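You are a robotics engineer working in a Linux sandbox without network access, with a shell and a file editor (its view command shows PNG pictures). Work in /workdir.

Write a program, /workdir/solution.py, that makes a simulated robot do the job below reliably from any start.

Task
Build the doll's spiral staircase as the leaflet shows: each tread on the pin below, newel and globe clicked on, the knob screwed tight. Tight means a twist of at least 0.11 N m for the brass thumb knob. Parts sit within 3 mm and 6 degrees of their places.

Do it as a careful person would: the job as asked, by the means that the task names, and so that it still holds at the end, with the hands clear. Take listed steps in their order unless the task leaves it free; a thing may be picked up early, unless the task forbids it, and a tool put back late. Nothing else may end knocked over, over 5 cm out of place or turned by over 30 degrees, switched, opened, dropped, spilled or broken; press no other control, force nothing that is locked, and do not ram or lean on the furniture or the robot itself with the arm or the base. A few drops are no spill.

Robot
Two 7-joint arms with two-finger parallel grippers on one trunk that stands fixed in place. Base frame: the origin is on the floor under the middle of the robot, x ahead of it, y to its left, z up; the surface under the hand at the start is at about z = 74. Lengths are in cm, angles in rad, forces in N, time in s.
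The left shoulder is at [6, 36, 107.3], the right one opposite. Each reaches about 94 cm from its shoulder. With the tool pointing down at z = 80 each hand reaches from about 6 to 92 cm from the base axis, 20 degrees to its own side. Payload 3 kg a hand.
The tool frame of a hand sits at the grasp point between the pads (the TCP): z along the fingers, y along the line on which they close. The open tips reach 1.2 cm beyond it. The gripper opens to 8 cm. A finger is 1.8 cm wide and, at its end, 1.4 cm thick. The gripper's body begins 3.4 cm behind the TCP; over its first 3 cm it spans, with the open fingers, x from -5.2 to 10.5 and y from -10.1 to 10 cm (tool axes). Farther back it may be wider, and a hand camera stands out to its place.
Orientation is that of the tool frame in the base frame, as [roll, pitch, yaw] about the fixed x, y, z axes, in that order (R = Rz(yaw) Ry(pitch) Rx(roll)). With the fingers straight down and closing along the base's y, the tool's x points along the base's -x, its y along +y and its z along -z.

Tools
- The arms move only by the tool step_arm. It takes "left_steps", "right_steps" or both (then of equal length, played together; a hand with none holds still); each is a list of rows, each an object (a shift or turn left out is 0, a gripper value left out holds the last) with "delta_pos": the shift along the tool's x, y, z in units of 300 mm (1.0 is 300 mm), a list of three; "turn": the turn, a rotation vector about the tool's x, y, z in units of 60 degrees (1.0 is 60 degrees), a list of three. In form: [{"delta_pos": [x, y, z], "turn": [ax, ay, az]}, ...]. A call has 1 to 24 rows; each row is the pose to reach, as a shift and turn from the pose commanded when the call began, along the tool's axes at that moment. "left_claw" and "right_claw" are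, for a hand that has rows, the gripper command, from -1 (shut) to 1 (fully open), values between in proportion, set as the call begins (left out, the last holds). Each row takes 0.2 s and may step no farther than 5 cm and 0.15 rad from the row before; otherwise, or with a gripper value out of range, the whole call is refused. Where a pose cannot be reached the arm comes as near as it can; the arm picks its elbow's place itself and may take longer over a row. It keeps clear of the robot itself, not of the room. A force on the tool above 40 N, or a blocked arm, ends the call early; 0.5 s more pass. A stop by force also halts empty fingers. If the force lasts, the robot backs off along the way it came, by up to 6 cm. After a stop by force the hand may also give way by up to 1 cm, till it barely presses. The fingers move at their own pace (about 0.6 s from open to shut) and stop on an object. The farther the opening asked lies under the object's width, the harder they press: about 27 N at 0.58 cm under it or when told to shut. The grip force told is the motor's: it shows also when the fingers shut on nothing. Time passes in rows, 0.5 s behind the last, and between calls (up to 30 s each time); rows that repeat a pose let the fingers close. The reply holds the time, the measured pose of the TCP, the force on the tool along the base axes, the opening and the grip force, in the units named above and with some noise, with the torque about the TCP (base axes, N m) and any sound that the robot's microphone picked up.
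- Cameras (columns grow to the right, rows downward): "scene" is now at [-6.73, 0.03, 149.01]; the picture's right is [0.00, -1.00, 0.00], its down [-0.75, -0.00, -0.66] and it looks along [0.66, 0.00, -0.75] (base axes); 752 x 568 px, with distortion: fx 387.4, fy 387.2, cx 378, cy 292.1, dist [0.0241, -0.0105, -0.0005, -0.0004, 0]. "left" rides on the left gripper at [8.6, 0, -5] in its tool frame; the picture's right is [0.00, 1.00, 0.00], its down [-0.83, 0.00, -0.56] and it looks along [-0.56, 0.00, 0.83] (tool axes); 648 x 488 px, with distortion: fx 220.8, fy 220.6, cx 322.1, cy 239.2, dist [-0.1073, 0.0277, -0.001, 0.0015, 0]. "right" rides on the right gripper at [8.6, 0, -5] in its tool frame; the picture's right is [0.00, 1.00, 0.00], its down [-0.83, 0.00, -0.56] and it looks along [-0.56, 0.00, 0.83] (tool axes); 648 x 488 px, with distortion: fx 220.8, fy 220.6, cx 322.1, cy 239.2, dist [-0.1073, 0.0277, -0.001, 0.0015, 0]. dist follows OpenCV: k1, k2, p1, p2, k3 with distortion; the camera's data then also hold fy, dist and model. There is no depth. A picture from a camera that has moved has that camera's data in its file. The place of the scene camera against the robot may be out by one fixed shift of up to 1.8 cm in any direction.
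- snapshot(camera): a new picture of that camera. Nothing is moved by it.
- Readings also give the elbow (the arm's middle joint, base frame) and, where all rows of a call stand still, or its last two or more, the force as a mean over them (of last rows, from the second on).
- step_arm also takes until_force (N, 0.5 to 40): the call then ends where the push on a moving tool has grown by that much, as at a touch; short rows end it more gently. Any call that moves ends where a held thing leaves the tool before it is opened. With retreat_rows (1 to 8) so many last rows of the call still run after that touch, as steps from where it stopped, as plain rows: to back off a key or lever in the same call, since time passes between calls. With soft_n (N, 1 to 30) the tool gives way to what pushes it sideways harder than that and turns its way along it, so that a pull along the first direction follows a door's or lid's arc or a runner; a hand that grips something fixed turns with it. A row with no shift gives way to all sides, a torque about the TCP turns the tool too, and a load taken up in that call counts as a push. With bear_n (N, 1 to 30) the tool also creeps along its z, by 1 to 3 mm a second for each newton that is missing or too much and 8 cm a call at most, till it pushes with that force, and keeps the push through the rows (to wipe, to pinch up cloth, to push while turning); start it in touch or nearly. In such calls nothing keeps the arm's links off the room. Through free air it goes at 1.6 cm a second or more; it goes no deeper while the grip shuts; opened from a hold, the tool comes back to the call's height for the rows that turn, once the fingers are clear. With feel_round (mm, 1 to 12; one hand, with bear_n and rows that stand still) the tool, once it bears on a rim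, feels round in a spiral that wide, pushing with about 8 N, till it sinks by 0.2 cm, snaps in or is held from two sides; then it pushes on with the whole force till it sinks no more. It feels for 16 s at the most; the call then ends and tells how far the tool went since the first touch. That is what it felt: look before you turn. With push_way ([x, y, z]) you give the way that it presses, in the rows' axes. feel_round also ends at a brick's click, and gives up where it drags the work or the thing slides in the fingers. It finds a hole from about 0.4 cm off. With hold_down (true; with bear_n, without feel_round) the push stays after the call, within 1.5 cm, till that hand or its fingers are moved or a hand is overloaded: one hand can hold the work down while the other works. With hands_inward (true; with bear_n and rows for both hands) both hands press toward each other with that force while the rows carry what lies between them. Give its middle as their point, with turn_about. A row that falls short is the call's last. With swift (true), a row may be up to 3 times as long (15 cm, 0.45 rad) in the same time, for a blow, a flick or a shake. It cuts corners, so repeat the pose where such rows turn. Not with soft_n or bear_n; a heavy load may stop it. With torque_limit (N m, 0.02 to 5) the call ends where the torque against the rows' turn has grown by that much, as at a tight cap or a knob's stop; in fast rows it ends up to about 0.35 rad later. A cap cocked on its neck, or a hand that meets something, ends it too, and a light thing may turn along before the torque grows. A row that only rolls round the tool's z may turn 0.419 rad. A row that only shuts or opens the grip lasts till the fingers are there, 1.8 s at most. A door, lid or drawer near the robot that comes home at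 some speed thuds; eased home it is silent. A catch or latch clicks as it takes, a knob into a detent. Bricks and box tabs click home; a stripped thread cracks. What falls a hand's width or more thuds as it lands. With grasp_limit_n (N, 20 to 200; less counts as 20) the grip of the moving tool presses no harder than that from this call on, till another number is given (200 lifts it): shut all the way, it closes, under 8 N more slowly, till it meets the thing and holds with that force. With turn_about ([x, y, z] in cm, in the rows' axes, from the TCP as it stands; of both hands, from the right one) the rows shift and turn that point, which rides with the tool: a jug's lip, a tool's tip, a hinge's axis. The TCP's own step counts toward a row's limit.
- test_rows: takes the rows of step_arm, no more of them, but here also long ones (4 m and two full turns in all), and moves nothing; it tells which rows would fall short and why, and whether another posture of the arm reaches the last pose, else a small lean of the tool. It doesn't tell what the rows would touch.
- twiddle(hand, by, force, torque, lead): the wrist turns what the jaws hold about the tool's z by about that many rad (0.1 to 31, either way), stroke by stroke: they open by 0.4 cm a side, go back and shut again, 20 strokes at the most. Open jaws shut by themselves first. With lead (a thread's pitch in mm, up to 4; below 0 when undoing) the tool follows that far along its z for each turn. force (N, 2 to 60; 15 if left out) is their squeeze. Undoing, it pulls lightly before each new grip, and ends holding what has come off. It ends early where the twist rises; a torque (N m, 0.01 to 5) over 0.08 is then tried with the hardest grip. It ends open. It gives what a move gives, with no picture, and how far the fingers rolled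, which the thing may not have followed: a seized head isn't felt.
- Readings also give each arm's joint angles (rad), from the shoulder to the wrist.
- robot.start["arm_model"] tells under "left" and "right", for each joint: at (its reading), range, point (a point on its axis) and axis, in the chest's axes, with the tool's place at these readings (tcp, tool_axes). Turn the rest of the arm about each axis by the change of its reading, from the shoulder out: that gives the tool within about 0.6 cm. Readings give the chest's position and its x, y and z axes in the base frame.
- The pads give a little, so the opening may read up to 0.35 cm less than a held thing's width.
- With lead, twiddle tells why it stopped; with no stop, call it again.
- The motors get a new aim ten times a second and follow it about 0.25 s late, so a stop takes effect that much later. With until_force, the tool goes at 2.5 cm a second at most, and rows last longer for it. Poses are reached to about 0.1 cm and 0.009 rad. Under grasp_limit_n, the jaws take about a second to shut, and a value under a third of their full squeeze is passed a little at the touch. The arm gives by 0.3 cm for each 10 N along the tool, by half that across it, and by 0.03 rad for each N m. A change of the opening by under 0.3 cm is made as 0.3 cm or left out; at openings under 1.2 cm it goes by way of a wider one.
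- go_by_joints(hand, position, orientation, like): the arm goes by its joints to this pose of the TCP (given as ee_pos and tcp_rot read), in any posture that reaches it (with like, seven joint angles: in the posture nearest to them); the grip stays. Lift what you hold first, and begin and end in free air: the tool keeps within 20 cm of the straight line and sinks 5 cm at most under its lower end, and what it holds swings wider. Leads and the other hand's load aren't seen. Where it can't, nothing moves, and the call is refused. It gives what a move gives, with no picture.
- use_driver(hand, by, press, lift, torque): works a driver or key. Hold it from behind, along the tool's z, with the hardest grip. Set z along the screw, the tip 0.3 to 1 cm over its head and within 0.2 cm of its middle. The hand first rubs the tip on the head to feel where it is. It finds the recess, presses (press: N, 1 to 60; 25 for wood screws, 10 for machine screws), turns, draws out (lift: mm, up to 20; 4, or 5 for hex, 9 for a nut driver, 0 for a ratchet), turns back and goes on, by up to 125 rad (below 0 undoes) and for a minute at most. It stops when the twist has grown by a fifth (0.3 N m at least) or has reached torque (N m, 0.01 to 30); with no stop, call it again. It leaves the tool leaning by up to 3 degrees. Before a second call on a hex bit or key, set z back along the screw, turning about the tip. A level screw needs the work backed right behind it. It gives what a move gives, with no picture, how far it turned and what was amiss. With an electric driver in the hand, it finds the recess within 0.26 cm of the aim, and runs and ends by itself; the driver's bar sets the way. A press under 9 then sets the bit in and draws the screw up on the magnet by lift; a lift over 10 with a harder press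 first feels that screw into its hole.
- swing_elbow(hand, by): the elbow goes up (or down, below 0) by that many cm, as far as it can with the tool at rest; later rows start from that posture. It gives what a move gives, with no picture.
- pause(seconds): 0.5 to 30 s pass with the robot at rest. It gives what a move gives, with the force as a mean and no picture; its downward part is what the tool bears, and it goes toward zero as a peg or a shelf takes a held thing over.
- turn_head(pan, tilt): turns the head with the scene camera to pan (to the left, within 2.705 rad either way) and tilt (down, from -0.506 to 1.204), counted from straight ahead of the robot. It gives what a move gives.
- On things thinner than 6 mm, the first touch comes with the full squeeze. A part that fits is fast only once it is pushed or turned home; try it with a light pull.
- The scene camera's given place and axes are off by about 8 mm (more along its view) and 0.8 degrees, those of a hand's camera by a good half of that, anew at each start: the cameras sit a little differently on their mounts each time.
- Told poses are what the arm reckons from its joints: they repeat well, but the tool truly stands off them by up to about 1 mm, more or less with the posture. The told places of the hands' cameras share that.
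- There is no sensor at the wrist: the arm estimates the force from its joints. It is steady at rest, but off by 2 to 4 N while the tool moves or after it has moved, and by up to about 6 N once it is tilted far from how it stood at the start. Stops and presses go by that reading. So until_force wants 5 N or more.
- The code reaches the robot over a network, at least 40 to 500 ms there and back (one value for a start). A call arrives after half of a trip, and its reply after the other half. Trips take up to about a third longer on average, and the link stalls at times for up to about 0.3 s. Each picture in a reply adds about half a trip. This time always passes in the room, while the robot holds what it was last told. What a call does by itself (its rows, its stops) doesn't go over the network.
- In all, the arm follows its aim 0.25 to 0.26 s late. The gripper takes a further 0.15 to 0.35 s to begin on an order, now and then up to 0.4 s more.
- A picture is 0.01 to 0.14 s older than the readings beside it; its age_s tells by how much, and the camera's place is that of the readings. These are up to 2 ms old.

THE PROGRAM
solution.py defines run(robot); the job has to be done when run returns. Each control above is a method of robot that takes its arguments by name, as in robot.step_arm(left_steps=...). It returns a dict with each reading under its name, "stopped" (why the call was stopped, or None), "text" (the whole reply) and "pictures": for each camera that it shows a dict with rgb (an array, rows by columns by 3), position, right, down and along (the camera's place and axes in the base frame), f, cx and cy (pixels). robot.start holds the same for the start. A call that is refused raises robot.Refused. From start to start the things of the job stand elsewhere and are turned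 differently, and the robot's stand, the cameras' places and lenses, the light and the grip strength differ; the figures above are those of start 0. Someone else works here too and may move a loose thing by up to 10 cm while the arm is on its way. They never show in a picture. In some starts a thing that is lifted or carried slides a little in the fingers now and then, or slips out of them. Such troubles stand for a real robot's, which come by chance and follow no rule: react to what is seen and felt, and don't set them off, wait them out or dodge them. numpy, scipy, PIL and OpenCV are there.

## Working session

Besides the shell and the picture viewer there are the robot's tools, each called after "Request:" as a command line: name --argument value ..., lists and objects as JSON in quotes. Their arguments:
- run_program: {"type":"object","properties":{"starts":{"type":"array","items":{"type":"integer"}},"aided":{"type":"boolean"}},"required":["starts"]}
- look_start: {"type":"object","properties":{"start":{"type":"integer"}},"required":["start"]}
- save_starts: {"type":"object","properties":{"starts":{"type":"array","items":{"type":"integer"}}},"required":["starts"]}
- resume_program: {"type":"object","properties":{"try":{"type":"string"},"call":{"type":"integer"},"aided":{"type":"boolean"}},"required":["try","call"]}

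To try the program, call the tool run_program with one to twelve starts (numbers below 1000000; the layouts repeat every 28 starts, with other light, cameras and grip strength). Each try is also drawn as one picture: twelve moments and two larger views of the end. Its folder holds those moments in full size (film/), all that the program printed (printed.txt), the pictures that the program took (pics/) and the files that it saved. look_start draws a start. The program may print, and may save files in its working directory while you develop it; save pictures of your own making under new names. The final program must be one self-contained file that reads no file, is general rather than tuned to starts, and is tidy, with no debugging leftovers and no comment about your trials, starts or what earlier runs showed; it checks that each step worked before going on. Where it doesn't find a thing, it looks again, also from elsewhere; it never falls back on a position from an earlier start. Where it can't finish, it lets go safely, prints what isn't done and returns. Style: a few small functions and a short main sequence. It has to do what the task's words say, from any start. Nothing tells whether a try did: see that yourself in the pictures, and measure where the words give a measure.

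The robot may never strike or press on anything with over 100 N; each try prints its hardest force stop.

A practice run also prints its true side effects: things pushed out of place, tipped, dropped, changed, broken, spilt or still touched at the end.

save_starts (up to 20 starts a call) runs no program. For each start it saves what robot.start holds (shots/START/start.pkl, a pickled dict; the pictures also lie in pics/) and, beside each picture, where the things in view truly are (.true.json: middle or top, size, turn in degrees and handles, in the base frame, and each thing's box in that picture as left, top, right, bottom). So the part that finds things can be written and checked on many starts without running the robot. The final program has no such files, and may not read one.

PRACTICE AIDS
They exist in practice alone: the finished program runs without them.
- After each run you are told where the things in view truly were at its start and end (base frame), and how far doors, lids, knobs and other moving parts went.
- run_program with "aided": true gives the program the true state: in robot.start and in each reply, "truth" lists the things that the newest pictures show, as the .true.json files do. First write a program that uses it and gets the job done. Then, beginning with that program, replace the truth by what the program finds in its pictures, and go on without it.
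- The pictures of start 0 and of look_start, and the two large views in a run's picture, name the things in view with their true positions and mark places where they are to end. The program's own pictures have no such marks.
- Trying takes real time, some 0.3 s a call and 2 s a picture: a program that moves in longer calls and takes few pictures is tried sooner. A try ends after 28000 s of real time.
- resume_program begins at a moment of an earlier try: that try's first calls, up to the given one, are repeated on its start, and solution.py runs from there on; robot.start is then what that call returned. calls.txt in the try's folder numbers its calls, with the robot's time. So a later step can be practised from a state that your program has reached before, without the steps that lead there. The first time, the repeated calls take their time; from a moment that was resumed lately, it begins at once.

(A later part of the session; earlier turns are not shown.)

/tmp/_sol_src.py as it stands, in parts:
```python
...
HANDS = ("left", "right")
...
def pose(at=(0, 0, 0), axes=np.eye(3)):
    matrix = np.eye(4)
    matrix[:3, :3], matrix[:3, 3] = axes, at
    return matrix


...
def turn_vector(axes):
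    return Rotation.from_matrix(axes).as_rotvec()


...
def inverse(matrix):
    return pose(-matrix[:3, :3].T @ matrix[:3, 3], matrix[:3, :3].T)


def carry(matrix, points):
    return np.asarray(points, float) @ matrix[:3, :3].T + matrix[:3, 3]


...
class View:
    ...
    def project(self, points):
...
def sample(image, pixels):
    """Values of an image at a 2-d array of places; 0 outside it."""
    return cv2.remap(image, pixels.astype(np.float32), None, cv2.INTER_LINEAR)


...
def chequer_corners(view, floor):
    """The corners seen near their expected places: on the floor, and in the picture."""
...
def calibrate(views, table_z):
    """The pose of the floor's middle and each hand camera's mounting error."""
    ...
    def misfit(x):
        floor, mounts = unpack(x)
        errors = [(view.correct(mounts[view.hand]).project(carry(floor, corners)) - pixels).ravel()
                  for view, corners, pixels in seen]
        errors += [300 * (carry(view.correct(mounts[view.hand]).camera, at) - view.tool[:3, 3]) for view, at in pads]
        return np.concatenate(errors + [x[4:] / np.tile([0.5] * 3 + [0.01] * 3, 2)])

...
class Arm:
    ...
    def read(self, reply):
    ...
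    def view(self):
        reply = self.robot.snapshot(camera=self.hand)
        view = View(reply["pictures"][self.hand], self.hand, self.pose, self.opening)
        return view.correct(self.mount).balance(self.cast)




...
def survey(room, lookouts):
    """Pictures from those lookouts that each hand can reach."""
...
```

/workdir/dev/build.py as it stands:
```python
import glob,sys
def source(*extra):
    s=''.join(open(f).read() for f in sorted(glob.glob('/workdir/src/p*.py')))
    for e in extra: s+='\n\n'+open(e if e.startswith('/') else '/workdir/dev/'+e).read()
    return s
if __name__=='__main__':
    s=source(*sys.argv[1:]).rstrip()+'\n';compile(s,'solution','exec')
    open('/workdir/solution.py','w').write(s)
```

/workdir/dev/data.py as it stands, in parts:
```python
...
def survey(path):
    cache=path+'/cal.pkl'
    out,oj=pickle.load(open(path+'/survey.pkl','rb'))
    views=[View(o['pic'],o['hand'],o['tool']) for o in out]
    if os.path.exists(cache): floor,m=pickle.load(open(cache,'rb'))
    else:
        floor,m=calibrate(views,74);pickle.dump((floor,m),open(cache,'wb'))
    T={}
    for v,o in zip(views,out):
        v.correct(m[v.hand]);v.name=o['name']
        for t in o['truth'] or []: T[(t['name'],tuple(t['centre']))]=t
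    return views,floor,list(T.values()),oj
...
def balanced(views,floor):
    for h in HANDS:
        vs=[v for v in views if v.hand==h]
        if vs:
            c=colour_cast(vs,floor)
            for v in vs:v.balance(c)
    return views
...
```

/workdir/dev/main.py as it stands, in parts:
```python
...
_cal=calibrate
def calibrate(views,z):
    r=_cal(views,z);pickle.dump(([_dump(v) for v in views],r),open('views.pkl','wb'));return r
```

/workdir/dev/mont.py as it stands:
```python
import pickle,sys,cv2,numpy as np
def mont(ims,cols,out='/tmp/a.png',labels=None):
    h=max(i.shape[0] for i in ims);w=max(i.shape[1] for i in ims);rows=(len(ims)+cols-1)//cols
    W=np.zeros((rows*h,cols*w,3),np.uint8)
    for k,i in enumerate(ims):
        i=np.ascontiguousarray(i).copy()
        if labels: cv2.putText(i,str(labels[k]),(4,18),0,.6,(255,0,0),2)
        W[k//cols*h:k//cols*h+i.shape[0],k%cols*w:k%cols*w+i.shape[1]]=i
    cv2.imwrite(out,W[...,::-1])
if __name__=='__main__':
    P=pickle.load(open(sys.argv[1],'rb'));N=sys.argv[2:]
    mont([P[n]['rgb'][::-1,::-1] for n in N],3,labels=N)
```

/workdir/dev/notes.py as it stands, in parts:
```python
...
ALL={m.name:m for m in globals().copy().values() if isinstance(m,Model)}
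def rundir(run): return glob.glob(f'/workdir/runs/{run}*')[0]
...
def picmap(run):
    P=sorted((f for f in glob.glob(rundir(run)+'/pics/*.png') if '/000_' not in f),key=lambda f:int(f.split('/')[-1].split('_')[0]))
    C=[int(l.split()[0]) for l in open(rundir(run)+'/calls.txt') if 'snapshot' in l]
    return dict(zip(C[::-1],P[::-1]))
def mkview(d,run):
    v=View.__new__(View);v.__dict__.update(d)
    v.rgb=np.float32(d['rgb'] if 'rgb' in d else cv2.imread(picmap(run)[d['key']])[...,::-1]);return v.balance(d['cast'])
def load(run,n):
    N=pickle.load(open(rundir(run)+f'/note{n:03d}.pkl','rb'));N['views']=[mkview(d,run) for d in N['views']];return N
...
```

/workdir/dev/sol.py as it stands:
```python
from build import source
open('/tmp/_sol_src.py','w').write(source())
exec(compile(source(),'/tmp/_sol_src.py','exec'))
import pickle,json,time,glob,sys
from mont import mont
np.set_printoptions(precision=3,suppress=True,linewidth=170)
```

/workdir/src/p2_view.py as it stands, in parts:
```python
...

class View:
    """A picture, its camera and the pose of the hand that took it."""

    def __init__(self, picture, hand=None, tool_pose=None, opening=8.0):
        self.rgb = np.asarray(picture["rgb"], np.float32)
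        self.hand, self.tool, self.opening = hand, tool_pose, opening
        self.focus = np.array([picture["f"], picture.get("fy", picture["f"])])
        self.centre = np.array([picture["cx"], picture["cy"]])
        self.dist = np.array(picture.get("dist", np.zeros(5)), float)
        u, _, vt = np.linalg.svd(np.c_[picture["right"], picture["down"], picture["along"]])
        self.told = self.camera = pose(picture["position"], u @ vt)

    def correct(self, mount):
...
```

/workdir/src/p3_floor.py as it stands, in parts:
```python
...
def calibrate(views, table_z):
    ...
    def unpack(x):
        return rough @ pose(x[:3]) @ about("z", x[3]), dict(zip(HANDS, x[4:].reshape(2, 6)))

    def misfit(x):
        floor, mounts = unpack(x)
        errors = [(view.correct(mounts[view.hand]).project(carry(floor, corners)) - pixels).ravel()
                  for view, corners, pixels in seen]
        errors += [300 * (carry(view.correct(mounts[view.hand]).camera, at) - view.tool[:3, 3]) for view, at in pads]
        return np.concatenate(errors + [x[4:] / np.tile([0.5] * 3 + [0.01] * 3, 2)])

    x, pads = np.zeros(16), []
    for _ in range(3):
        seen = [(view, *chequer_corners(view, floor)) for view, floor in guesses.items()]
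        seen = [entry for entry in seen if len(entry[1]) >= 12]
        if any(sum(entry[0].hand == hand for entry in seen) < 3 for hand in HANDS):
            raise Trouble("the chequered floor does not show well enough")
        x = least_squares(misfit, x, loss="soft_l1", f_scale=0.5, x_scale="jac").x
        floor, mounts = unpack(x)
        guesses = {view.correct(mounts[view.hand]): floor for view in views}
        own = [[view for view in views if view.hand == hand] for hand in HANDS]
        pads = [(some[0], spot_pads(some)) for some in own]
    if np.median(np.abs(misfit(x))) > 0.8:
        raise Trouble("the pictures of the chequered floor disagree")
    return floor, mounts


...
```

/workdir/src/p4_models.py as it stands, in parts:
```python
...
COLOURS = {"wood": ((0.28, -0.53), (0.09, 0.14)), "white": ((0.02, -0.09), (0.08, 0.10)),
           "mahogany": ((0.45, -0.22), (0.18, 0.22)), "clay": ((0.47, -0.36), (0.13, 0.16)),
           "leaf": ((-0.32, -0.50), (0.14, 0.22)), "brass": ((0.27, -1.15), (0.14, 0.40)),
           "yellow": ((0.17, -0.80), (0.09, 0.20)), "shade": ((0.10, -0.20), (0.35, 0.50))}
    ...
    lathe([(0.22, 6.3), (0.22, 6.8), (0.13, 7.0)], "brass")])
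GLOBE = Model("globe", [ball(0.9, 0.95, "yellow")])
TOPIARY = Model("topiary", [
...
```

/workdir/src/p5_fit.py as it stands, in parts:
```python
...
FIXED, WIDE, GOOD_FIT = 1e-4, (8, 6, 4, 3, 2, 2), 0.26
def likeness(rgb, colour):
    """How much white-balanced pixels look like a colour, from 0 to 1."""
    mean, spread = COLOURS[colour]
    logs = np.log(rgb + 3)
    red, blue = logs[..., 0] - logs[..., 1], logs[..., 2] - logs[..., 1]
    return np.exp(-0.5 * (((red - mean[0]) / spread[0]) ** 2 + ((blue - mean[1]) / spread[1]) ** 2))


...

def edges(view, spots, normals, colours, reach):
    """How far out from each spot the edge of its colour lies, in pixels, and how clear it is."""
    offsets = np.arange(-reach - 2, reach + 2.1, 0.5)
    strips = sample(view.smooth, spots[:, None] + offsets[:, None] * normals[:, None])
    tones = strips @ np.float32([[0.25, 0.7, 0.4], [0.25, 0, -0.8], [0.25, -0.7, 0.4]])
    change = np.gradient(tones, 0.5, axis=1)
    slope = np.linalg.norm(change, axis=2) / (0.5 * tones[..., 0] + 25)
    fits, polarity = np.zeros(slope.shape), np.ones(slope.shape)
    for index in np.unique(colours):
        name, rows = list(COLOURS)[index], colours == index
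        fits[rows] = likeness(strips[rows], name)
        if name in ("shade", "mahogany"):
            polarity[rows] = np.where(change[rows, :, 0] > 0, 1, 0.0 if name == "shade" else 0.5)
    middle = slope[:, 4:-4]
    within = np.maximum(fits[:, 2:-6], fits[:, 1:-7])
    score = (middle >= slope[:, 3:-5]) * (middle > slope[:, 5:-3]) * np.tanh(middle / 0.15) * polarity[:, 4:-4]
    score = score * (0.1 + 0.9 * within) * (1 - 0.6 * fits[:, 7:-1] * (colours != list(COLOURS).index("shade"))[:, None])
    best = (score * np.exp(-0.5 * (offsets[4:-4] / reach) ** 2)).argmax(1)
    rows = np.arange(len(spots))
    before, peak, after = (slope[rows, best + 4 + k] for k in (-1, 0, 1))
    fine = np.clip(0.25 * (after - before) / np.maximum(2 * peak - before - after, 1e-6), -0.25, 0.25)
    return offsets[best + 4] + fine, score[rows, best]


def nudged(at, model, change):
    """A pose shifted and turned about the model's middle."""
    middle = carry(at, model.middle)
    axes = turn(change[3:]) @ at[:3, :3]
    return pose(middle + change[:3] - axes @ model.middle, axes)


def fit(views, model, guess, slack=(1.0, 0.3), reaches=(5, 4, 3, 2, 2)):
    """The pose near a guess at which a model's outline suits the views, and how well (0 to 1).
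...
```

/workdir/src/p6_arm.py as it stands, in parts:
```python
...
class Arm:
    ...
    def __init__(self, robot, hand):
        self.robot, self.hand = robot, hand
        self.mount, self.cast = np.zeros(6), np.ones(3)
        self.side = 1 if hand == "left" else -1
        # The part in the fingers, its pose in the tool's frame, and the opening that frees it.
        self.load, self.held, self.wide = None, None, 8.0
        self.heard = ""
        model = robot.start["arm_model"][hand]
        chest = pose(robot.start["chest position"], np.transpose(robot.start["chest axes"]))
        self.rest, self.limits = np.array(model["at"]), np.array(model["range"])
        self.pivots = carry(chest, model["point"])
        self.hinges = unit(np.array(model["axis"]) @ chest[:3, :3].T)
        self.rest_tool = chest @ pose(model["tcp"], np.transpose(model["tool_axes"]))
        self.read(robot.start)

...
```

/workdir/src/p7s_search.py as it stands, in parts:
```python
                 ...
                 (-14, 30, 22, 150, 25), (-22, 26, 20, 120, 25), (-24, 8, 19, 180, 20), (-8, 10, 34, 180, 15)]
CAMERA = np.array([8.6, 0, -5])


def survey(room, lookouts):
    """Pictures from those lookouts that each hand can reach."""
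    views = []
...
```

View /tmp/a.png

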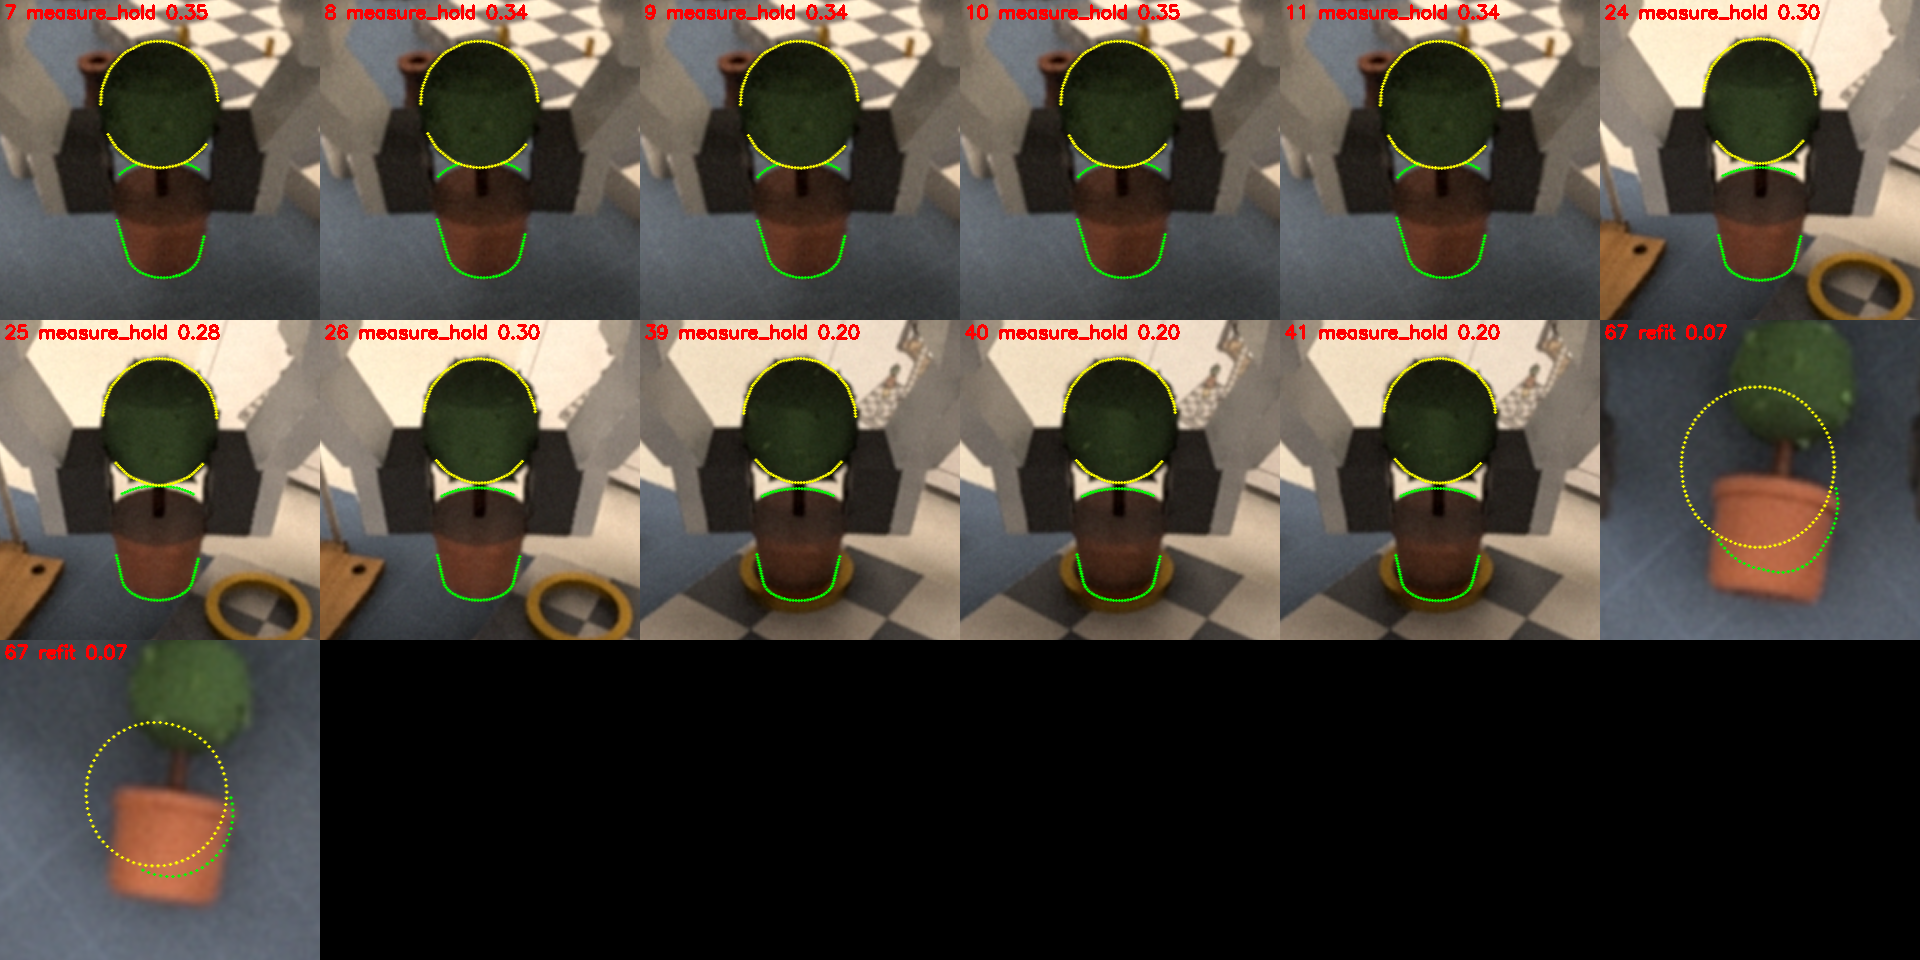

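```bash
cd /workdir; python - <<'E'
p='/workdir/src/p5_fit.py';s=open(p).read()
a=s.index("def edges(");b=s.index("def nudged(")
s=s[:a]+'''def edges(view, spots, normals, colours, reach):
    """How far out from each spot the edge of its colour lies, in pixels, and how clear it is."""
    offsets = np.arange(-reach - 3, reach + 3.1, 0.5)
    strips = sample(view.smooth, spots[:, None] + offsets[:, None] * normals[:, None])
    tones = strips @ np.float32([[0.25, 0.7, 0.4], [0.25, 0, -0.8], [0.25, -0.7, 0.4]])
    change = np.gradient(tones, 0.5, axis=1)
    slope = np.linalg.norm(change, axis=2) / (0.5 * tones[..., 0] + 25)
    fits, polarity = np.zeros(slope.shape), np.ones(slope.shape)
    for index in np.unique(colours):
        name, rows = list(COLOURS)[index], colours == index
        fits[rows] = likeness(strips[rows], name)
        if name in ("shade", "mahogany"):
            polarity[rows] = np.where(change[rows, :, 0] > 0, 1, 0.0 if name == "shade" else 0.5)

    def out(values, pixels):
        return np.roll(values, -int(2 * pixels), 1)[:, 6:-6]

    middle, offsets = out(slope, 0), offsets[6:-6]
    # A bright background bleeds into a dark part, so its colour is then read farther in.
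    within = np.maximum.reduce([out(fits, -1), out(fits, -1.5), out(fits, -3) * (out(change[..., 0], 0) > 0)])
    score = (middle >= out(slope, -0.5)) * (middle > out(slope, 0.5)) * np.tanh(middle / 0.15) * out(polarity, 0)
    score *= (0.1 + 0.9 * within) * (1 - 0.6 * out(fits, 1.5) * (colours != list(COLOURS).index("shade"))[:, None])
    best = (score * np.exp(-0.5 * (offsets / reach) ** 2)).argmax(1)
    rows = np.arange(len(spots))
    before, peak, after = (slope[rows, best + k] for k in (5, 6, 7))
    fine = np.clip(0.25 * (after - before) / np.maximum(2 * peak - before - after, 1e-6), -0.25, 0.25)
    return offsets[best] + fine, score[rows, best]


'''+s[b:]
open(p,'w').write(s)
E
sed -i 's/ball(0.9, 0.95, "yellow")/ball(0.9, 0.92, "yellow")/' src/p4_models.py
cat > /tmp/e2.py <<'E'
import sys;sys.path.insert(0,'/workdir/dev')
from notes import *
run=sys.argv[1]
for n in map(int,sys.argv[2:]):
    N=load(run,n);m=ALL[N['model']]
    o=[]
    for slack in ((0.5,0.15),((.4,.1,.4),.005)):
        at,q=fit(N['views'],m,N['guess'],slack,WIDE);o.append(f"{at[:3,3].round(2)} {np.degrees(turn_vector(at[:3,:3]@N['guess'][:3,:3].T)).round(1)} q {q:.2f}")
    print(n,m.name,'old %.2f'%N['quality'],' | '.join(o))
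E
python /tmp/e2.py 016 3 13 14 21 32 37 43 50 51 62 64 66;python /tmp/e2.py 014 3 5 9 11 13 17 19 20 21; python /tmp/s2.py 3 5 14 21
```

```text
3 topiary old 0.34 [-0.03 -0.09  2.91] [0.4 0.5 0.4] q 0.50 | [-0.02 -0.06  2.89] [0. 0. 0.] q 0.48
13 topiary old 0.29 [-0.03 -0.1   2.89] [ 0.7 23.9 -0.4] q 0.50 | [-1.61 -0.05  2.53] [-0.  0. -0.] q 0.38
14 topiary old 0.21 [1.84 0.21 2.41] [-3.1 -6.9  2.3] q 0.31 | [ 2.22 -0.06  2.18] [-0. -0.  0.] q 0.25
21 topiary old 0.29 [-0.22 -0.01  3.02] [-0.2  1.  -2. ] q 0.44 | [-0.23 -0.02  3.  ] [-0.  0. -0.] q 0.44
32 topiary old 0.16 [ 1.77 -0.34  2.41] [ 3.8 -3.9 -2.7] q 0.27 | [ 1.97 -0.02  2.28] [-0. -0.  0.] q 0.20
37 topiary old 0.20 [-0.01 -0.01  3.02] [-0.7  1.1  0.3] q 0.32 | [-0.   -0.05  3.01] [-0.  0.  0.] q 0.31
43 topiary old 0.21 [-0.01 -0.01  3.02] [-0.7  6.8  0.3] q 0.32 | [-0.45 -0.05  3.03] [0. 0. 0.] q 0.29
50 topiary old 0.15 [ 1.83 -0.09  1.92] [ 0.5  0.1 -0.1] q 0.20 | [ 1.92 -0.08  1.87] [ 0.  0. -0.] q 0.19
51 topiary old 0.21 [-3.02  0.02  1.95] [-0.6  2.3 -1. ] q 0.34 | [-3.02 -0.06  1.8 ] [-0.  0. -0.] q 0.29
62 topiary old 0.25 [-1.6  -0.05  2.73] [3.  0.3 2. ] q 0.37 | [-1.63  0.17  2.73] [0. 0. 0.] q 0.33
64 topiary old 0.26 [-2.27 -0.12  2.39] [3.7 1.  2.2] q 0.36 | [-2.34  0.17  2.36] [0. 0. 0.] q 0.34
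66 topiary old 0.26 [-2.97  0.19  1.82] [-1.2  1.4  1.2] q 0.35 | [-3.03  0.17  1.74] [0. 0. 0.] q 0.36
3 topiary old 0.36 [-0.68  0.25  3.38] [ 0.5 -1.2 -0.4] q 0.42 | [-0.64  0.25  3.42] [ 0. -0.  0.] q 0.41
5 topiary old 0.39 [-0.58  0.24  3.4 ] [-0.3  1.   1.2] q 0.48 | [-0.6   0.23  3.36] [0.  0.1 0. ] q 0.45
9 newel old 0.51 [-0.04  0.2   4.1 ] [ 0.1 -1.4 -2.4] q 0.51 | [-0.05  0.2   4.15] [ 0.  -0.1  0. ] q 0.50
11 newel old 0.41 [-0.06  0.2   4.09] [ 0.2 -0.4 -0.7] q 0.41 | [-0.06  0.2   4.11] [0.1 0.  0. ] q 0.39
13 newel old 0.40 [-0.27  0.11  4.03] [ 0.5 -1.5 -0.7] q 0.40 | [-0.09  0.15  4.04] [0.1 0.  0. ] q 0.37
17 globe old 0.30 [-0.11  0.27  1.54] [ 0.3 -0.2 -0.3] q 0.40 | [-0.33  0.23  1.66] [ 0. -0. -0.] q 0.33
19 globe old 0.29 [-0.03  0.25  1.51] [ 0.3  0.  -0.4] q 0.33 | [-0.02  0.25  1.5 ] [ 0. -0. -0.] q 0.34
20 globe old 0.40 [-0.03  0.25  1.48] [0.5 0.3 0.2] q 0.45 | [-0.06  0.26  1.5 ] [ 0. -0.  0.] q 0.43
21 globe old 0.41 [0.03 0.3  1.33] [-1.1  0.4 -0. ] q 0.43 | [-0.05  0.27  1.38] [ 0.  0. -0.] q 0.44
3 time 25 lacks []
    new q0.77 d0.1 l0/0 | top q0.75 d0.1 l0/0 | kno q0.64 d0.1 l0/0 | col q0.67 d0.1 l0/0 | tre q0.62 d0.1 l0/0 h-0 | tre q0.61 d0.1 l0/0 h-0 | tre q0.58 d0.1 l0/0 h-0 | tre q0.61 d0.0 l0/0 h0 | tre q0.57 d0.1 l0/0 h-0 | tre q0.60 d0.1 l0/0 h-0 | tre q0.53 d0.1 l0/0 h1 | tre q0.50 d0.2 l0/0 h-1 | tre q0.51 d0.1 l0/0 h1 | tre q0.47 d0.2 l0/0 h-1 | tre q0.42 d0.2 l0/0 h1 | globe q0.39 l0 [43.676  6.86  74.862] | lan q0.36 d0.0 l0/0 h1
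5 time 22 lacks []
    kno q0.64 d0.1 l0/0 | new q0.62 d0.1 l0/0 | top q0.65 d0.1 l90/90 | tre q0.47 d0.1 l0/0 h-0 | tre q0.48 d0.1 l0/0 h-0 | tre q0.47 d0.2 l0/0 h-0 | col q0.56 d0.1 l0/0 | tre q0.51 d0.1 l0/0 h0 | tre q0.49 d0.2 l0/0 h0 | tre q0.45 d0.1 l0/0 h0 | tre q0.47 d0.2 l0/0 h0 | tre q0.43 d0.1 l16/17 h-1 | tre q0.45 d0.2 l0/0 h-0 | lan q0.33 d0.1 l0/0 h-1 | tre q0.38 d0.2 l18/18 h1 | globe q0.36 l0 [ 58.148 -17.368  74.866] | tre q0.36 d0.3 l0/0 h1
14 time 24 lacks []
    new q0.65 d0.1 l0/0 | top q0.62 d0.2 l0/0 | tre q0.51 d0.1 l0/0 h0 | kno q0.53 d0.2 l47/40 | tre q0.47 d0.0 l0/0 h0 | tre q0.48 d0.1 l0/0 h-0 | tre q0.47 d0.1 l0/0 h0 | tre q0.48 d0.1 l0/0 h0 | col q0.55 d0.1 l0/0 | tre q0.44 d0.1 l0/0 h0 | tre q0.40 d0.1 l0/0 h1 | tre q0.44 d0.1 l0/0 h0 | globe q0.49 l0 [ 68.988 -39.388  74.857] | tre q0.38 d0.2 l18/17 h-0 | tre q0.39 d0.2 l0/0 h-1 | tre q0.37 d0.2 l16/14 h1 | lan q0.36 d0.1 l0/0 h-1
21 time 21 lacks []
    top q0.61 d0.1 l0/0 | new q0.53 d0.0 l0/0 | col q0.58 d0.0 l0/0 | kno q0.52 d0.2 l51/34 | tre q0.46 d0.1 l0/0 h-0 | tre q0.48 d0.2 l0/0 h0 | tre q0.43 d0.1 l0/0 h-0 | lan q0.43 d0.1 l0/0 h-1 | tre q0.42 d0.0 l0/0 h-0 | tre q0.42 d0.0 l17/18 h-1 | tre q0.39 d0.1 l0/0 h-0 | tre q0.39 d0.2 l0/0 h0 | tre q0.36 d0.1 l0/0 h1 | tre q0.34 d0.1 l0/0 h-0 | tre q0.32 d0.2 l0/0 h0 | globe q0.42 l0 [ 64.929 -41.421  74.843] | tre q0.32 d0.1 l23/24 h-0
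```

```bash
cd /workdir; grep -E "^\[(5[0-9]|6[0-1])\]|TROUBLE|STOP" runs/016_start0/printed.txt | cut -c1-170; python /tmp/e2.py 016 52 53 54;  python dev/notes.py 016 -w 52 62 66
```

```text
PLAN c51 topiary z0.0 STOPOVER right waist 0 score 2.07 from [ 59.4 -24.   75.1] lean 0 (3s)
   STOP 62 step_arm stopped in row 17 (right hand): the force on the tool changed by as much as was asked; the
[50] c84 measure_hold topiary at [2.04 0.19 1.77] [   5.1 -123.7   10.5] d [-0.182  0.209 -0.383] [-1.5  1.4  2.2] q 0.15 
[51] c84 measure_hold topiary at [-3.04  0.    1.96] [  0.8 137.3   8.4] d [-0.537  0.026  0.15 ] [-0.9  2.5 -0.4] q 0.21 
   TROUBLE c84 the topiary does not show in the fingers
[52] c90 measure_hold topiary at [-0.15  0.28  2.99] [  20.9 -173.5    6.2] d [ 0.07   0.303 -0.093] [-1.3  0.4  0.4] q 0.24 
[53] c90 measure_hold topiary at [-0.15  0.28  2.99] [  22.9 -173.6   12.3] d [ 0.071  0.33  -0.098] [-0.8  0.1  0.4] q 0.24 
[54] c90 measure_hold topiary at [-0.14  0.28  2.99] [  19.1 -173.9    0.3] d [ 0.082  0.278 -0.1  ] [-1.7  0.3  0.5] q 0.24 
[55] c90 measure_hold topiary at [-0.15  0.26  2.99] [  11.5 -174.3    6.8] d [ 0.074  0.606 -0.074] [-6.9  0.5  1. ] q 0.24 
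[56] c90 measure_hold topiary at [-0.2   0.3   3.01] [  34.2 -171.1    5.3] d [ 0.025  0.005 -0.06 ] [ 4.2  0.6 -0.5] q 0.23 
[57] c90 measure_hold topiary at [-0.16  0.27  3.  ] [  15.4 -173.7    5.7] d [-0.264  0.29  -0.089] [-1.2 -5.2 -0. ] q 0.24 
[58] c90 measure_hold topiary at [-0.19  0.29  3.  ] [  30.4 -172.7    6.4] d [ 0.351  0.313 -0.046] [-1.5  5.8  0.5] q 0.24 
[59] c90 measure_hold topiary at [ 1.36 -0.    2.55] [ -19.4 -151.9    7.4] d [ 0.83   0.022 -0.496] [ 2.7  7.8 -0.3] q 0.20 
[60] c90 measure_hold topiary at [-0.32  0.27  2.99] [  62.4 -167.1    5.9] d [0.646 0.297 0.046] [-1.2 10.7 -0.1] q 0.23 
[61] c90 measure_hold topiary at [ 1.43 -0.01  2.51] [ -18.5 -150.4    7.1] d [ 0.377  0.018 -0.401] [ 2.6 -0.5 -0.9] q 0.20 
   TROUBLE c96 the topiary is not where it should be
52 topiary old 0.24 [-0.27  0.27  3.03] [-1.1 -0.1  0.2] q 0.37 | [-0.16  0.19  2.99] [-0.  0.  0.] q 0.35
53 topiary old 0.24 [-0.23  0.27  3.02] [-0.5  0.2  0.9] q 0.38 | [-0.1   0.22  2.97] [-0.  0.  0.] q 0.36
54 topiary old 0.24 [-0.25  0.27  3.01] [-1.5  0.  -0. ] q 0.38 | [-0.21  0.15  3.  ] [ 0.  0. -0.] q 0.33
```

View /tmp/a.png

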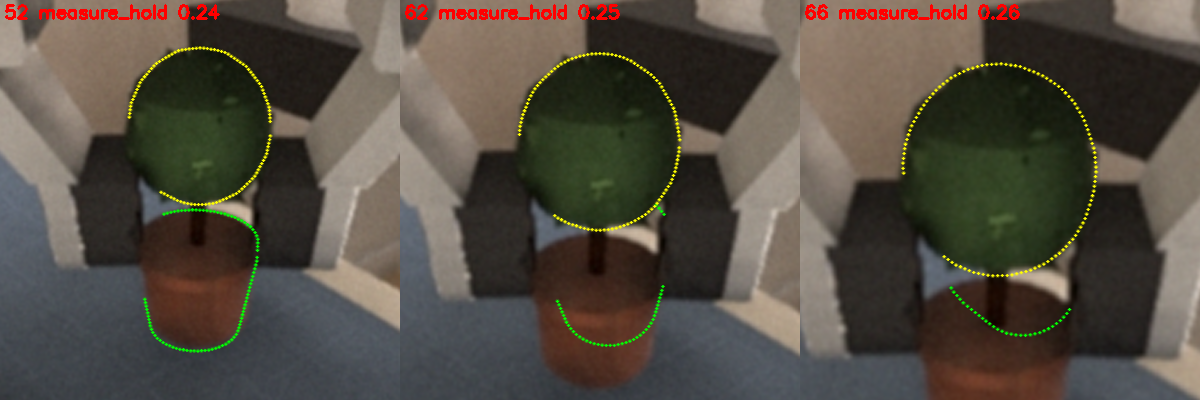

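```bash
cd /workdir; cat > /tmp/e3.py <<'E'
import sys;sys.path.insert(0,'/workdir/dev')
from notes import *
run=sys.argv[1];J={}
for l in open(rundir(run)+'/joints.txt'): r=eval(l);J[r[0]]=r
for c,f in sorted(picmap(run).items()):
    if 'scene' in f: continue
    h=f.split('_')[-1][:-4];p=json.load(open(f[:-4]+'.json'));r=J[max(k for k in J if k<c)][1+HANDS.index(h)]
    T=pose(r[0],Rotation.from_euler('xyz',r[1]).as_matrix());C=pose(p['position'],np.c_[p['right'],p['down'],p['along']]);L=inverse(T)@C
    print(c,h,L[:3,3].round(2),np.degrees(turn_vector(L[:3,:3])).round(1),p.get('age_s'))
E
python /tmp/e3.py 016
```

```text
10 left [ 8.6  -0.12 -5.14] [-26.8 -26.9  87.1] 0.093
12 left [ 8.57 -0.14 -5.12] [-26.8 -26.8  87. ] 0.097
14 left [ 8.58 -0.11 -5.15] [-26.8 -26.8  87. ] 0.1
16 left [ 8.57 -0.09 -5.14] [-26.7 -26.8  87.1] 0.082
18 left [ 8.57 -0.13 -5.15] [-26.7 -26.8  87.1] 0.085
20 left [ 8.57 -0.13 -5.14] [-26.8 -26.8  87. ] 0.1
22 left [ 8.53 -0.11 -5.16] [-26.7 -26.9  87. ] 0.08
24 left [ 8.61 -0.14 -5.18] [-26.7 -26.8  87. ] 0.085
26 left [ 8.58  0.01 -5.2 ] [-26.9 -26.8  87. ] 0.075
28 left [ 8.49  0.07 -5.16] [-26.8 -26.8  87. ] 0.081
32 right [ 8.52 -0.   -5.  ] [-26.8 -26.8  87. ] 0.092
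34 right [ 8.52  0.05 -5.01] [-26.8 -26.9  87. ] 0.096
36 right [ 8.52  0.01 -5.02] [-26.7 -26.9  87. ] 0.099
38 right [ 8.52  0.05 -5.02] [-26.7 -26.9  87. ] 0.08
40 right [ 8.51  0.03 -5.  ] [-26.8 -26.9  87. ] 0.071
42 right [ 8.55  0.01 -5.01] [-26.8 -26.8  87. ] 0.085
44 right [ 8.52  0.02 -5.03] [-26.8 -27.   87. ] 0.098
46 right [ 8.52  0.03 -5.03] [-26.8 -26.8  87.1] 0.07
48 right [ 8.55 -0.08 -5.04] [-26.8 -26.8  87.1] 0.094
50 right [ 8.59 -0.07 -5.  ] [-26.8 -26.8  87.1] 0.09
54 right [ 8.53 -0.04 -5.01] [-26.8 -26.8  87.1] 0.069
56 right [ 8.55 -0.06 -4.98] [-26.8 -26.7  87.1] 0.078
61 right [ 8.57 -0.04 -5.01] [-26.7 -26.8  87. ] 0.077
65 right [ 8.57 -0.09 -5.01] [-26.8 -26.8  87. ] 0.098
67 right [ 8.56 -0.08 -5.  ] [-26.8 -26.8  87. ] 0.096
72 left [ 8.57  0.09 -5.16] [-26.9 -26.7  87.1] 0.08
74 left [ 8.57  0.1  -5.15] [-26.9 -26.7  87.1] 0.102
80 left [ 8.63 -0.14 -5.15] [-26.8 -26.8  87.1] 0.075
84 left [ 8.69 -0.13 -5.17] [-26.7 -26.8  87. ] 0.087
90 left [ 8.53  0.13 -5.16] [-26.8 -26.8  87.1] 0.079
94 left [ 8.61  0.11 -5.15] [-26.8 -26.8  87. ] 0.103
96 left [ 8.59  0.12 -5.14] [-26.8 -26.8  87. ] 0.101
```

```bash
cd /workdir; cat > /tmp/e4.py <<'E'
import sys;sys.path.insert(0,'/workdir/dev')
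from notes import *
import sol
def sets():
    D,_=pickle.load(open(rundir('016')+'/views.pkl','rb'));yield '016',[mkview(d,'016') for d in D],None
    for s in (3,5,10,14,17,21):
        views,floor,T,_=survey(f'/workdir/runs/008_start{s}');yield s,balanced(views,floor),T
A=np.c_[[0,1,0],[-.8264,0,-.563],[-.563,0,.8264]]
for name,views,T in sets():
    E={h:np.array([v.told[:3,3]-carry(v.tool,(8.55,0,-5.03)) for v in views if v.hand==h]) for h in HANDS}
    print(name,'offset world',{h:(E[h].mean(0).round(2),E[h].std(0).round(2)) for h in HANDS}, [t['centre'] for t in T or [] if 'base' in t['name']][:1])
    orig=[(v.told,v.tool) for v in views]
    for mode in ('asis','camera frame','tool frame'):
        for v,(c,t) in zip(views,orig):
            v.told,v.tool=c,t
            if mode=='camera frame': v.tool=pose(c[:3,3]-t[:3,:3]@(8.55,0,-5.03),t[:3,:3])
            if mode=='tool frame': v.told=pose(carry(t,(8.55,0,-5.03)),c[:3,:3])
            v.camera=v.told
        floor,m=calibrate(views,74)
        r=np.concatenate([(lambda c,p:(v.project(carry(floor,c))-p).ravel())(*chequer_corners(v,floor)) for v in views])
        print('  ',mode,floor[:3,3].round(2),'rms %.3f'%np.sqrt(np.mean(np.minimum(r*r,4))),m['left'][:3].round(2),m['right'][:3].round(2))
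E
python /tmp/e4.py
```

```text
016 offset world {'left': (array([-0.01, -0.11,  0.12]), array([0.03, 0.03, 0.02])), 'right': (array([ 0.04,  0.01, -0.02]), array([0.02, 0.03, 0.01]))} []
   asis [65.57  1.94 76.49] rms 0.396 [ 0.22 -0.27  0.05] [-0.24  0.13 -0.81]
   camera frame [65.56  1.92 76.49] rms 0.395 [ 0.06 -0.21 -0.06] [-0.22  0.17 -0.77]
   tool frame [65.47  1.97 76.44] rms 0.309 [ 0.11 -0.2  -0.06] [-0.23  0.19 -0.77]
3 offset world {'left': (array([-0.08,  0.17,  0.13]), array([0.03, 0.03, 0.01])), 'right': (array([-0.15, -0.04, -0.03]), array([0.03, 0.03, 0.01]))} []
   asis [55.41  7.04 76.36] rms 0.292 [0.07 0.15 0.74] [ 0.35  0.05 -0.67]
   camera frame [55.41  7.03 76.4 ] rms 0.311 [0.16 0.1  0.64] [ 0.34 -0.14 -0.69]
   tool frame [55.48  6.97 76.35] rms 0.297 [0.14 0.11 0.64] [ 0.36 -0.13 -0.66]
5 offset world {'left': (array([0.03, 0.14, 0.14]), array([0.03, 0.04, 0.03])), 'right': (array([-0.14,  0.04, -0.02]), array([0.03, 0.02, 0.02]))} []
   asis [70.44 -2.91 76.38] rms 0.331 [ 0.08  0.22 -0.33] [-0.4   0.13  0.11]
   camera frame [70.45 -2.9  76.42] rms 0.328 [ 0.2   0.29 -0.36] [-0.35  0.07  0.1 ]
   tool frame [70.46 -2.98 76.39] rms 0.234 [ 0.23  0.27 -0.35] [-0.35  0.08  0.07]
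10 offset world {'left': (array([-0.17,  0.11,  0.13]), array([0.02, 0.04, 0.02])), 'right': (array([-0.12, -0.1 , -0.02]), array([0.02, 0.03, 0.03]))} []
   asis [60.37  2.03 76.39] rms 0.293 [ 0.05 -0.04  0.35] [0.32 0.65 0.26]
   camera frame [60.37  2.03 76.47] rms 0.307 [ 0.07 -0.16  0.19] [0.24 0.55 0.23]
   tool frame [60.48  2.02 76.43] rms 0.253 [ 0.07 -0.15  0.18] [0.22 0.54 0.26]
14 offset world {'left': (array([-0.18,  0.03,  0.1 ]), array([0.03, 0.05, 0.02])), 'right': (array([-0.08, -0.09, -0.01]), array([0.03, 0.02, 0.03]))} []
   asis [75.41 -2.98 76.38] rms 0.342 [-0.03 -0.28  0.6 ] [ 0.35  0.05 -0.95]
   camera frame [75.4  -2.98 76.39] rms 0.370 [-0.04 -0.44  0.46] [ 0.32 -0.08 -0.93]
   tool frame [75.49 -2.96 76.34] rms 0.315 [-0.04 -0.42  0.45] [ 0.3  -0.06 -0.94]
17 offset world {'left': (array([-0.06,  0.14,  0.08]), array([0.04, 0.03, 0.03])), 'right': (array([-0.14, -0.03, -0.01]), array([0.02, 0.03, 0.02]))} []
   asis [75.38 -8.03 76.39] rms 0.280 [ 0.12  0.4  -0.02] [-0.31  0.42 -0.35]
   camera frame [75.39 -8.02 76.39] rms 0.296 [ 0.24  0.34 -0.05] [-0.28  0.25 -0.36]
   tool frame [75.44 -8.08 76.41] rms 0.332 [ 0.22  0.36 -0.08] [-0.27  0.28 -0.37]
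21 offset world {'left': (array([-0.2 ,  0.03,  0.13]), array([0.03, 0.03, 0.02])), 'right': (array([-0.06, -0.12, -0.03]), array([0.03, 0.02, 0.03]))} []
   asis [75.41 -8.02 76.35] rms 0.388 [ 0.08  0.08 -0.5 ] [-0.18  0.15 -0.17]
   camera frame [75.42 -8.04 76.4 ] rms 0.447 [ 0.04 -0.09 -0.71] [-0.32  0.06 -0.12]
   tool frame [75.51 -7.99 76.36] rms 0.362 [ 0.06 -0.08 -0.73] [-0.29  0.04 -0.14]
```

```bash
cd /workdir; python - <<'E'
p='/workdir/src/p2_view.py';s=open(p).read()
s=s.replace('''class View:
''','''CAMERA = np.array([8.6, 0, -5])


class View:
''')
s=s.replace('''        self.told = self.camera = pose(picture["position"], u @ vt)
''','''        self.told = self.camera = pose(carry(tool_pose, CAMERA) if hand else picture["position"], u @ vt)
''')
open(p,'w').write(s)
p='/workdir/src/p7s_search.py';s=open(p).read()
s=s.replace("CAMERA = np.array([8.6, 0, -5])\n","")
open(p,'w').write(s)
E
rm runs/008*/cal.pkl
cat > /tmp/e4.py <<'E'
import sys;sys.path.insert(0,'/workdir/dev')
from notes import *
import sol,inspect
src=inspect.getsource(calibrate)
src=src.replace("def calibrate","def calibrate2").replace("x[4:].reshape","x[4:16].reshape").replace("project(carry(floor, corners))","project(carry(floor, corners)+x[16:]*(1 if view.hand=='left' else -1))").replace("[x[4:] / np.tile([0.5] * 3 + [0.01] * 3, 2)]","[x[4:16] / np.tile([0.5] * 3 + [0.01] * 3, 2),x[16:]/0.02]").replace("np.zeros(16)","np.zeros(19)").replace("    return floor, mounts","    print('     off',x[16:].round(2),np.sqrt(np.mean(np.minimum(misfit(x)**2,4))).round(3));return floor, mounts")
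exec(src,sol.__dict__)
def sets():
    D,_=pickle.load(open(rundir('016')+'/views.pkl','rb'));V=[mkview(d,'016') for d in D]
    for v in V: v.told=v.camera=pose(carry(v.tool,CAMERA),v.told[:3,:3])
    yield '016',V,None
    for s in (3,5,10,14,17,21):
        views,floor,T,_=survey(f'/workdir/runs/008_start{s}');yield s,balanced(views,floor),T
for name,views,T in sets():
    for f in (calibrate,sol.calibrate2):
        for v in views: v.camera=v.told
        floor,m=f(views,74)
        r=np.concatenate([(lambda c,p:(v.project(carry(floor,c))-p).ravel())(*chequer_corners(v,floor)) for v in views])
        print(name,floor[:3,3].round(2),'rms %.3f'%np.sqrt(np.mean(np.minimum(r*r,4))),m['left'].round(3),m['right'].round(3))
E
python /tmp/e4.py
```

```text
016 [65.47  1.97 76.44] rms 0.309 [ 0.109 -0.141 -0.059  0.006 -0.006 -0.005] [-0.229  0.251 -0.772  0.007 -0.008  0.008]
     off [ 0.01 -0.03 -0.04] 0.299
016 [65.47  1.97 76.44] rms 0.364 [ 0.108 -0.137 -0.059  0.006 -0.005 -0.005] [-0.241  0.249 -0.771  0.007 -0.007  0.008]Traceback (most recent call last):
  File "/tmp/e4.py", line 13, in <module>
    for name,views,T in sets():
                        ~~~~^^
  File "/tmp/e4.py", line 12, in sets
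    views,floor,T,_=survey(f'/workdir/runs/008_start{s}');yield s,balanced(views,floor),T
                    ~~~~~~^^^^^^^^^^^^^^^^^^^^^^^^^^^^^^^
  File "/workdir/dev/data.py", line 9, in survey
    floor,m=calibrate(views,74);pickle.dump((floor,m),open(cache,'wb'))
            ~~~~~~~~~^^^^^^^^^^
  File "/tmp/_sol_src.py", line 253, in calibrate
    pads = [(some[0], spot_pads(some)) for some in own]
                      ~~~~~~~~~^^^^^^
  File "/tmp/_sol_src.py", line 222, in spot_pads
    at, _ = fit(views, PADS, np.eye(4), (0.5, FIXED), WIDE)
            ~~~^^^^^^^^^^^^^^^^^^^^^^^^^^^^^^^^^^^^^^^^^^^^
  File "/tmp/_sol_src.py", line 492, in fit
    gap, weight = edges(view, spots, normals, colours, reach)
                  ~~~~~^^^^^^^^^^^^^^^^^^^^^^^^^^^^^^^^^^^^^^
  File "/tmp/_sol_src.py", line 445, in edges
    strips = sample(view.smooth, spots[:, None] + offsets[:, None] * normals[:, None])
                    ^^^^^^^^^^^
AttributeError: 'View' object has no attribute 'smooth'
```

```bash
cd /workdir; sed -i "s/views=\[View(o\['pic'\],o\['hand'\],o\['tool'\]) for o in out\]/views=[View(o['pic'],o['hand'],o['tool']).balance(np.ones(3)) for o in out]/" dev/data.py; python /tmp/e4.py
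```

```text
016 [65.47  1.97 76.44] rms 0.309 [ 0.109 -0.141 -0.059  0.006 -0.006 -0.005] [-0.229  0.251 -0.772  0.007 -0.008  0.008]
     off [ 0.01 -0.03 -0.04] 0.299
016 [65.47  1.97 76.44] rms 0.364 [ 0.108 -0.137 -0.059  0.006 -0.005 -0.005] [-0.241  0.249 -0.771  0.007 -0.007  0.008]
3 [55.48  6.97 76.35] rms 0.297 [ 0.141  0.164  0.64  -0.004  0.002 -0.006] [ 0.355 -0.07  -0.656  0.     0.012  0.001]
     off [-0.   -0.04 -0.07] 0.283
3 [55.48  6.97 76.37] rms 0.395 [ 0.144  0.168  0.639 -0.003  0.001 -0.006] [ 0.338 -0.06  -0.693 -0.001  0.013  0.001]
5 [70.46 -2.98 76.39] rms 0.234 [ 0.229  0.331 -0.346 -0.003 -0.006 -0.002] [-0.345  0.14   0.075 -0.004 -0.004 -0.011]
     off [-0.01  0.   -0.02] 0.235
5 [70.47 -2.99 76.39] rms 0.254 [ 0.229  0.337 -0.349 -0.002 -0.006 -0.002] [-0.352  0.134  0.077 -0.004 -0.004 -0.01 ]
10 [60.48  2.02 76.43] rms 0.253 [ 0.065 -0.095  0.186 -0.004  0.004 -0.001] [ 0.222  0.597  0.26  -0.001 -0.001 -0.001]
     off [-0.01 -0.02 -0.05] 0.249
10 [60.48  2.02 76.45] rms 0.322 [ 0.069 -0.089  0.186 -0.004  0.004 -0.001] [ 0.214  0.608  0.232 -0.002 -0.001 -0.001]
14 [75.49 -2.96 76.34] rms 0.315 [-0.038 -0.365  0.45  -0.002  0.002 -0.005] [ 0.3    0.001 -0.932 -0.007  0.011  0.007]
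     off [ 0.    0.06 -0.05] 0.289
14 [75.49 -2.96 76.35] rms 0.407 [-0.057 -0.356  0.444 -0.001  0.004 -0.005] [ 0.283 -0.004 -0.93  -0.008  0.011  0.007]
17 [75.44 -8.08 76.41] rms 0.332 [ 0.223  0.414 -0.08   0.003  0.007  0.004] [-0.27   0.338 -0.37  -0.007  0.002  0.003]
     off [-0.04 -0.07  0.01] 0.272
17 [75.44 -8.08 76.4 ] rms 0.442 [ 0.253  0.412 -0.078  0.002  0.005  0.005] [-0.282  0.326 -0.363 -0.009  0.004  0.004]
21 [75.51 -7.99 76.36] rms 0.359 [ 0.057 -0.025 -0.73   0.01  -0.009  0.004] [-0.291  0.096 -0.133 -0.003 -0.008 -0.008]
     off [ 0.04  0.04 -0.01] 0.337
21 [75.51 -7.98 76.36] rms 0.417 [ 0.029 -0.028 -0.729  0.01  -0.006  0.003] [-0.29   0.106 -0.137 -0.002 -0.008 -0.009]
```

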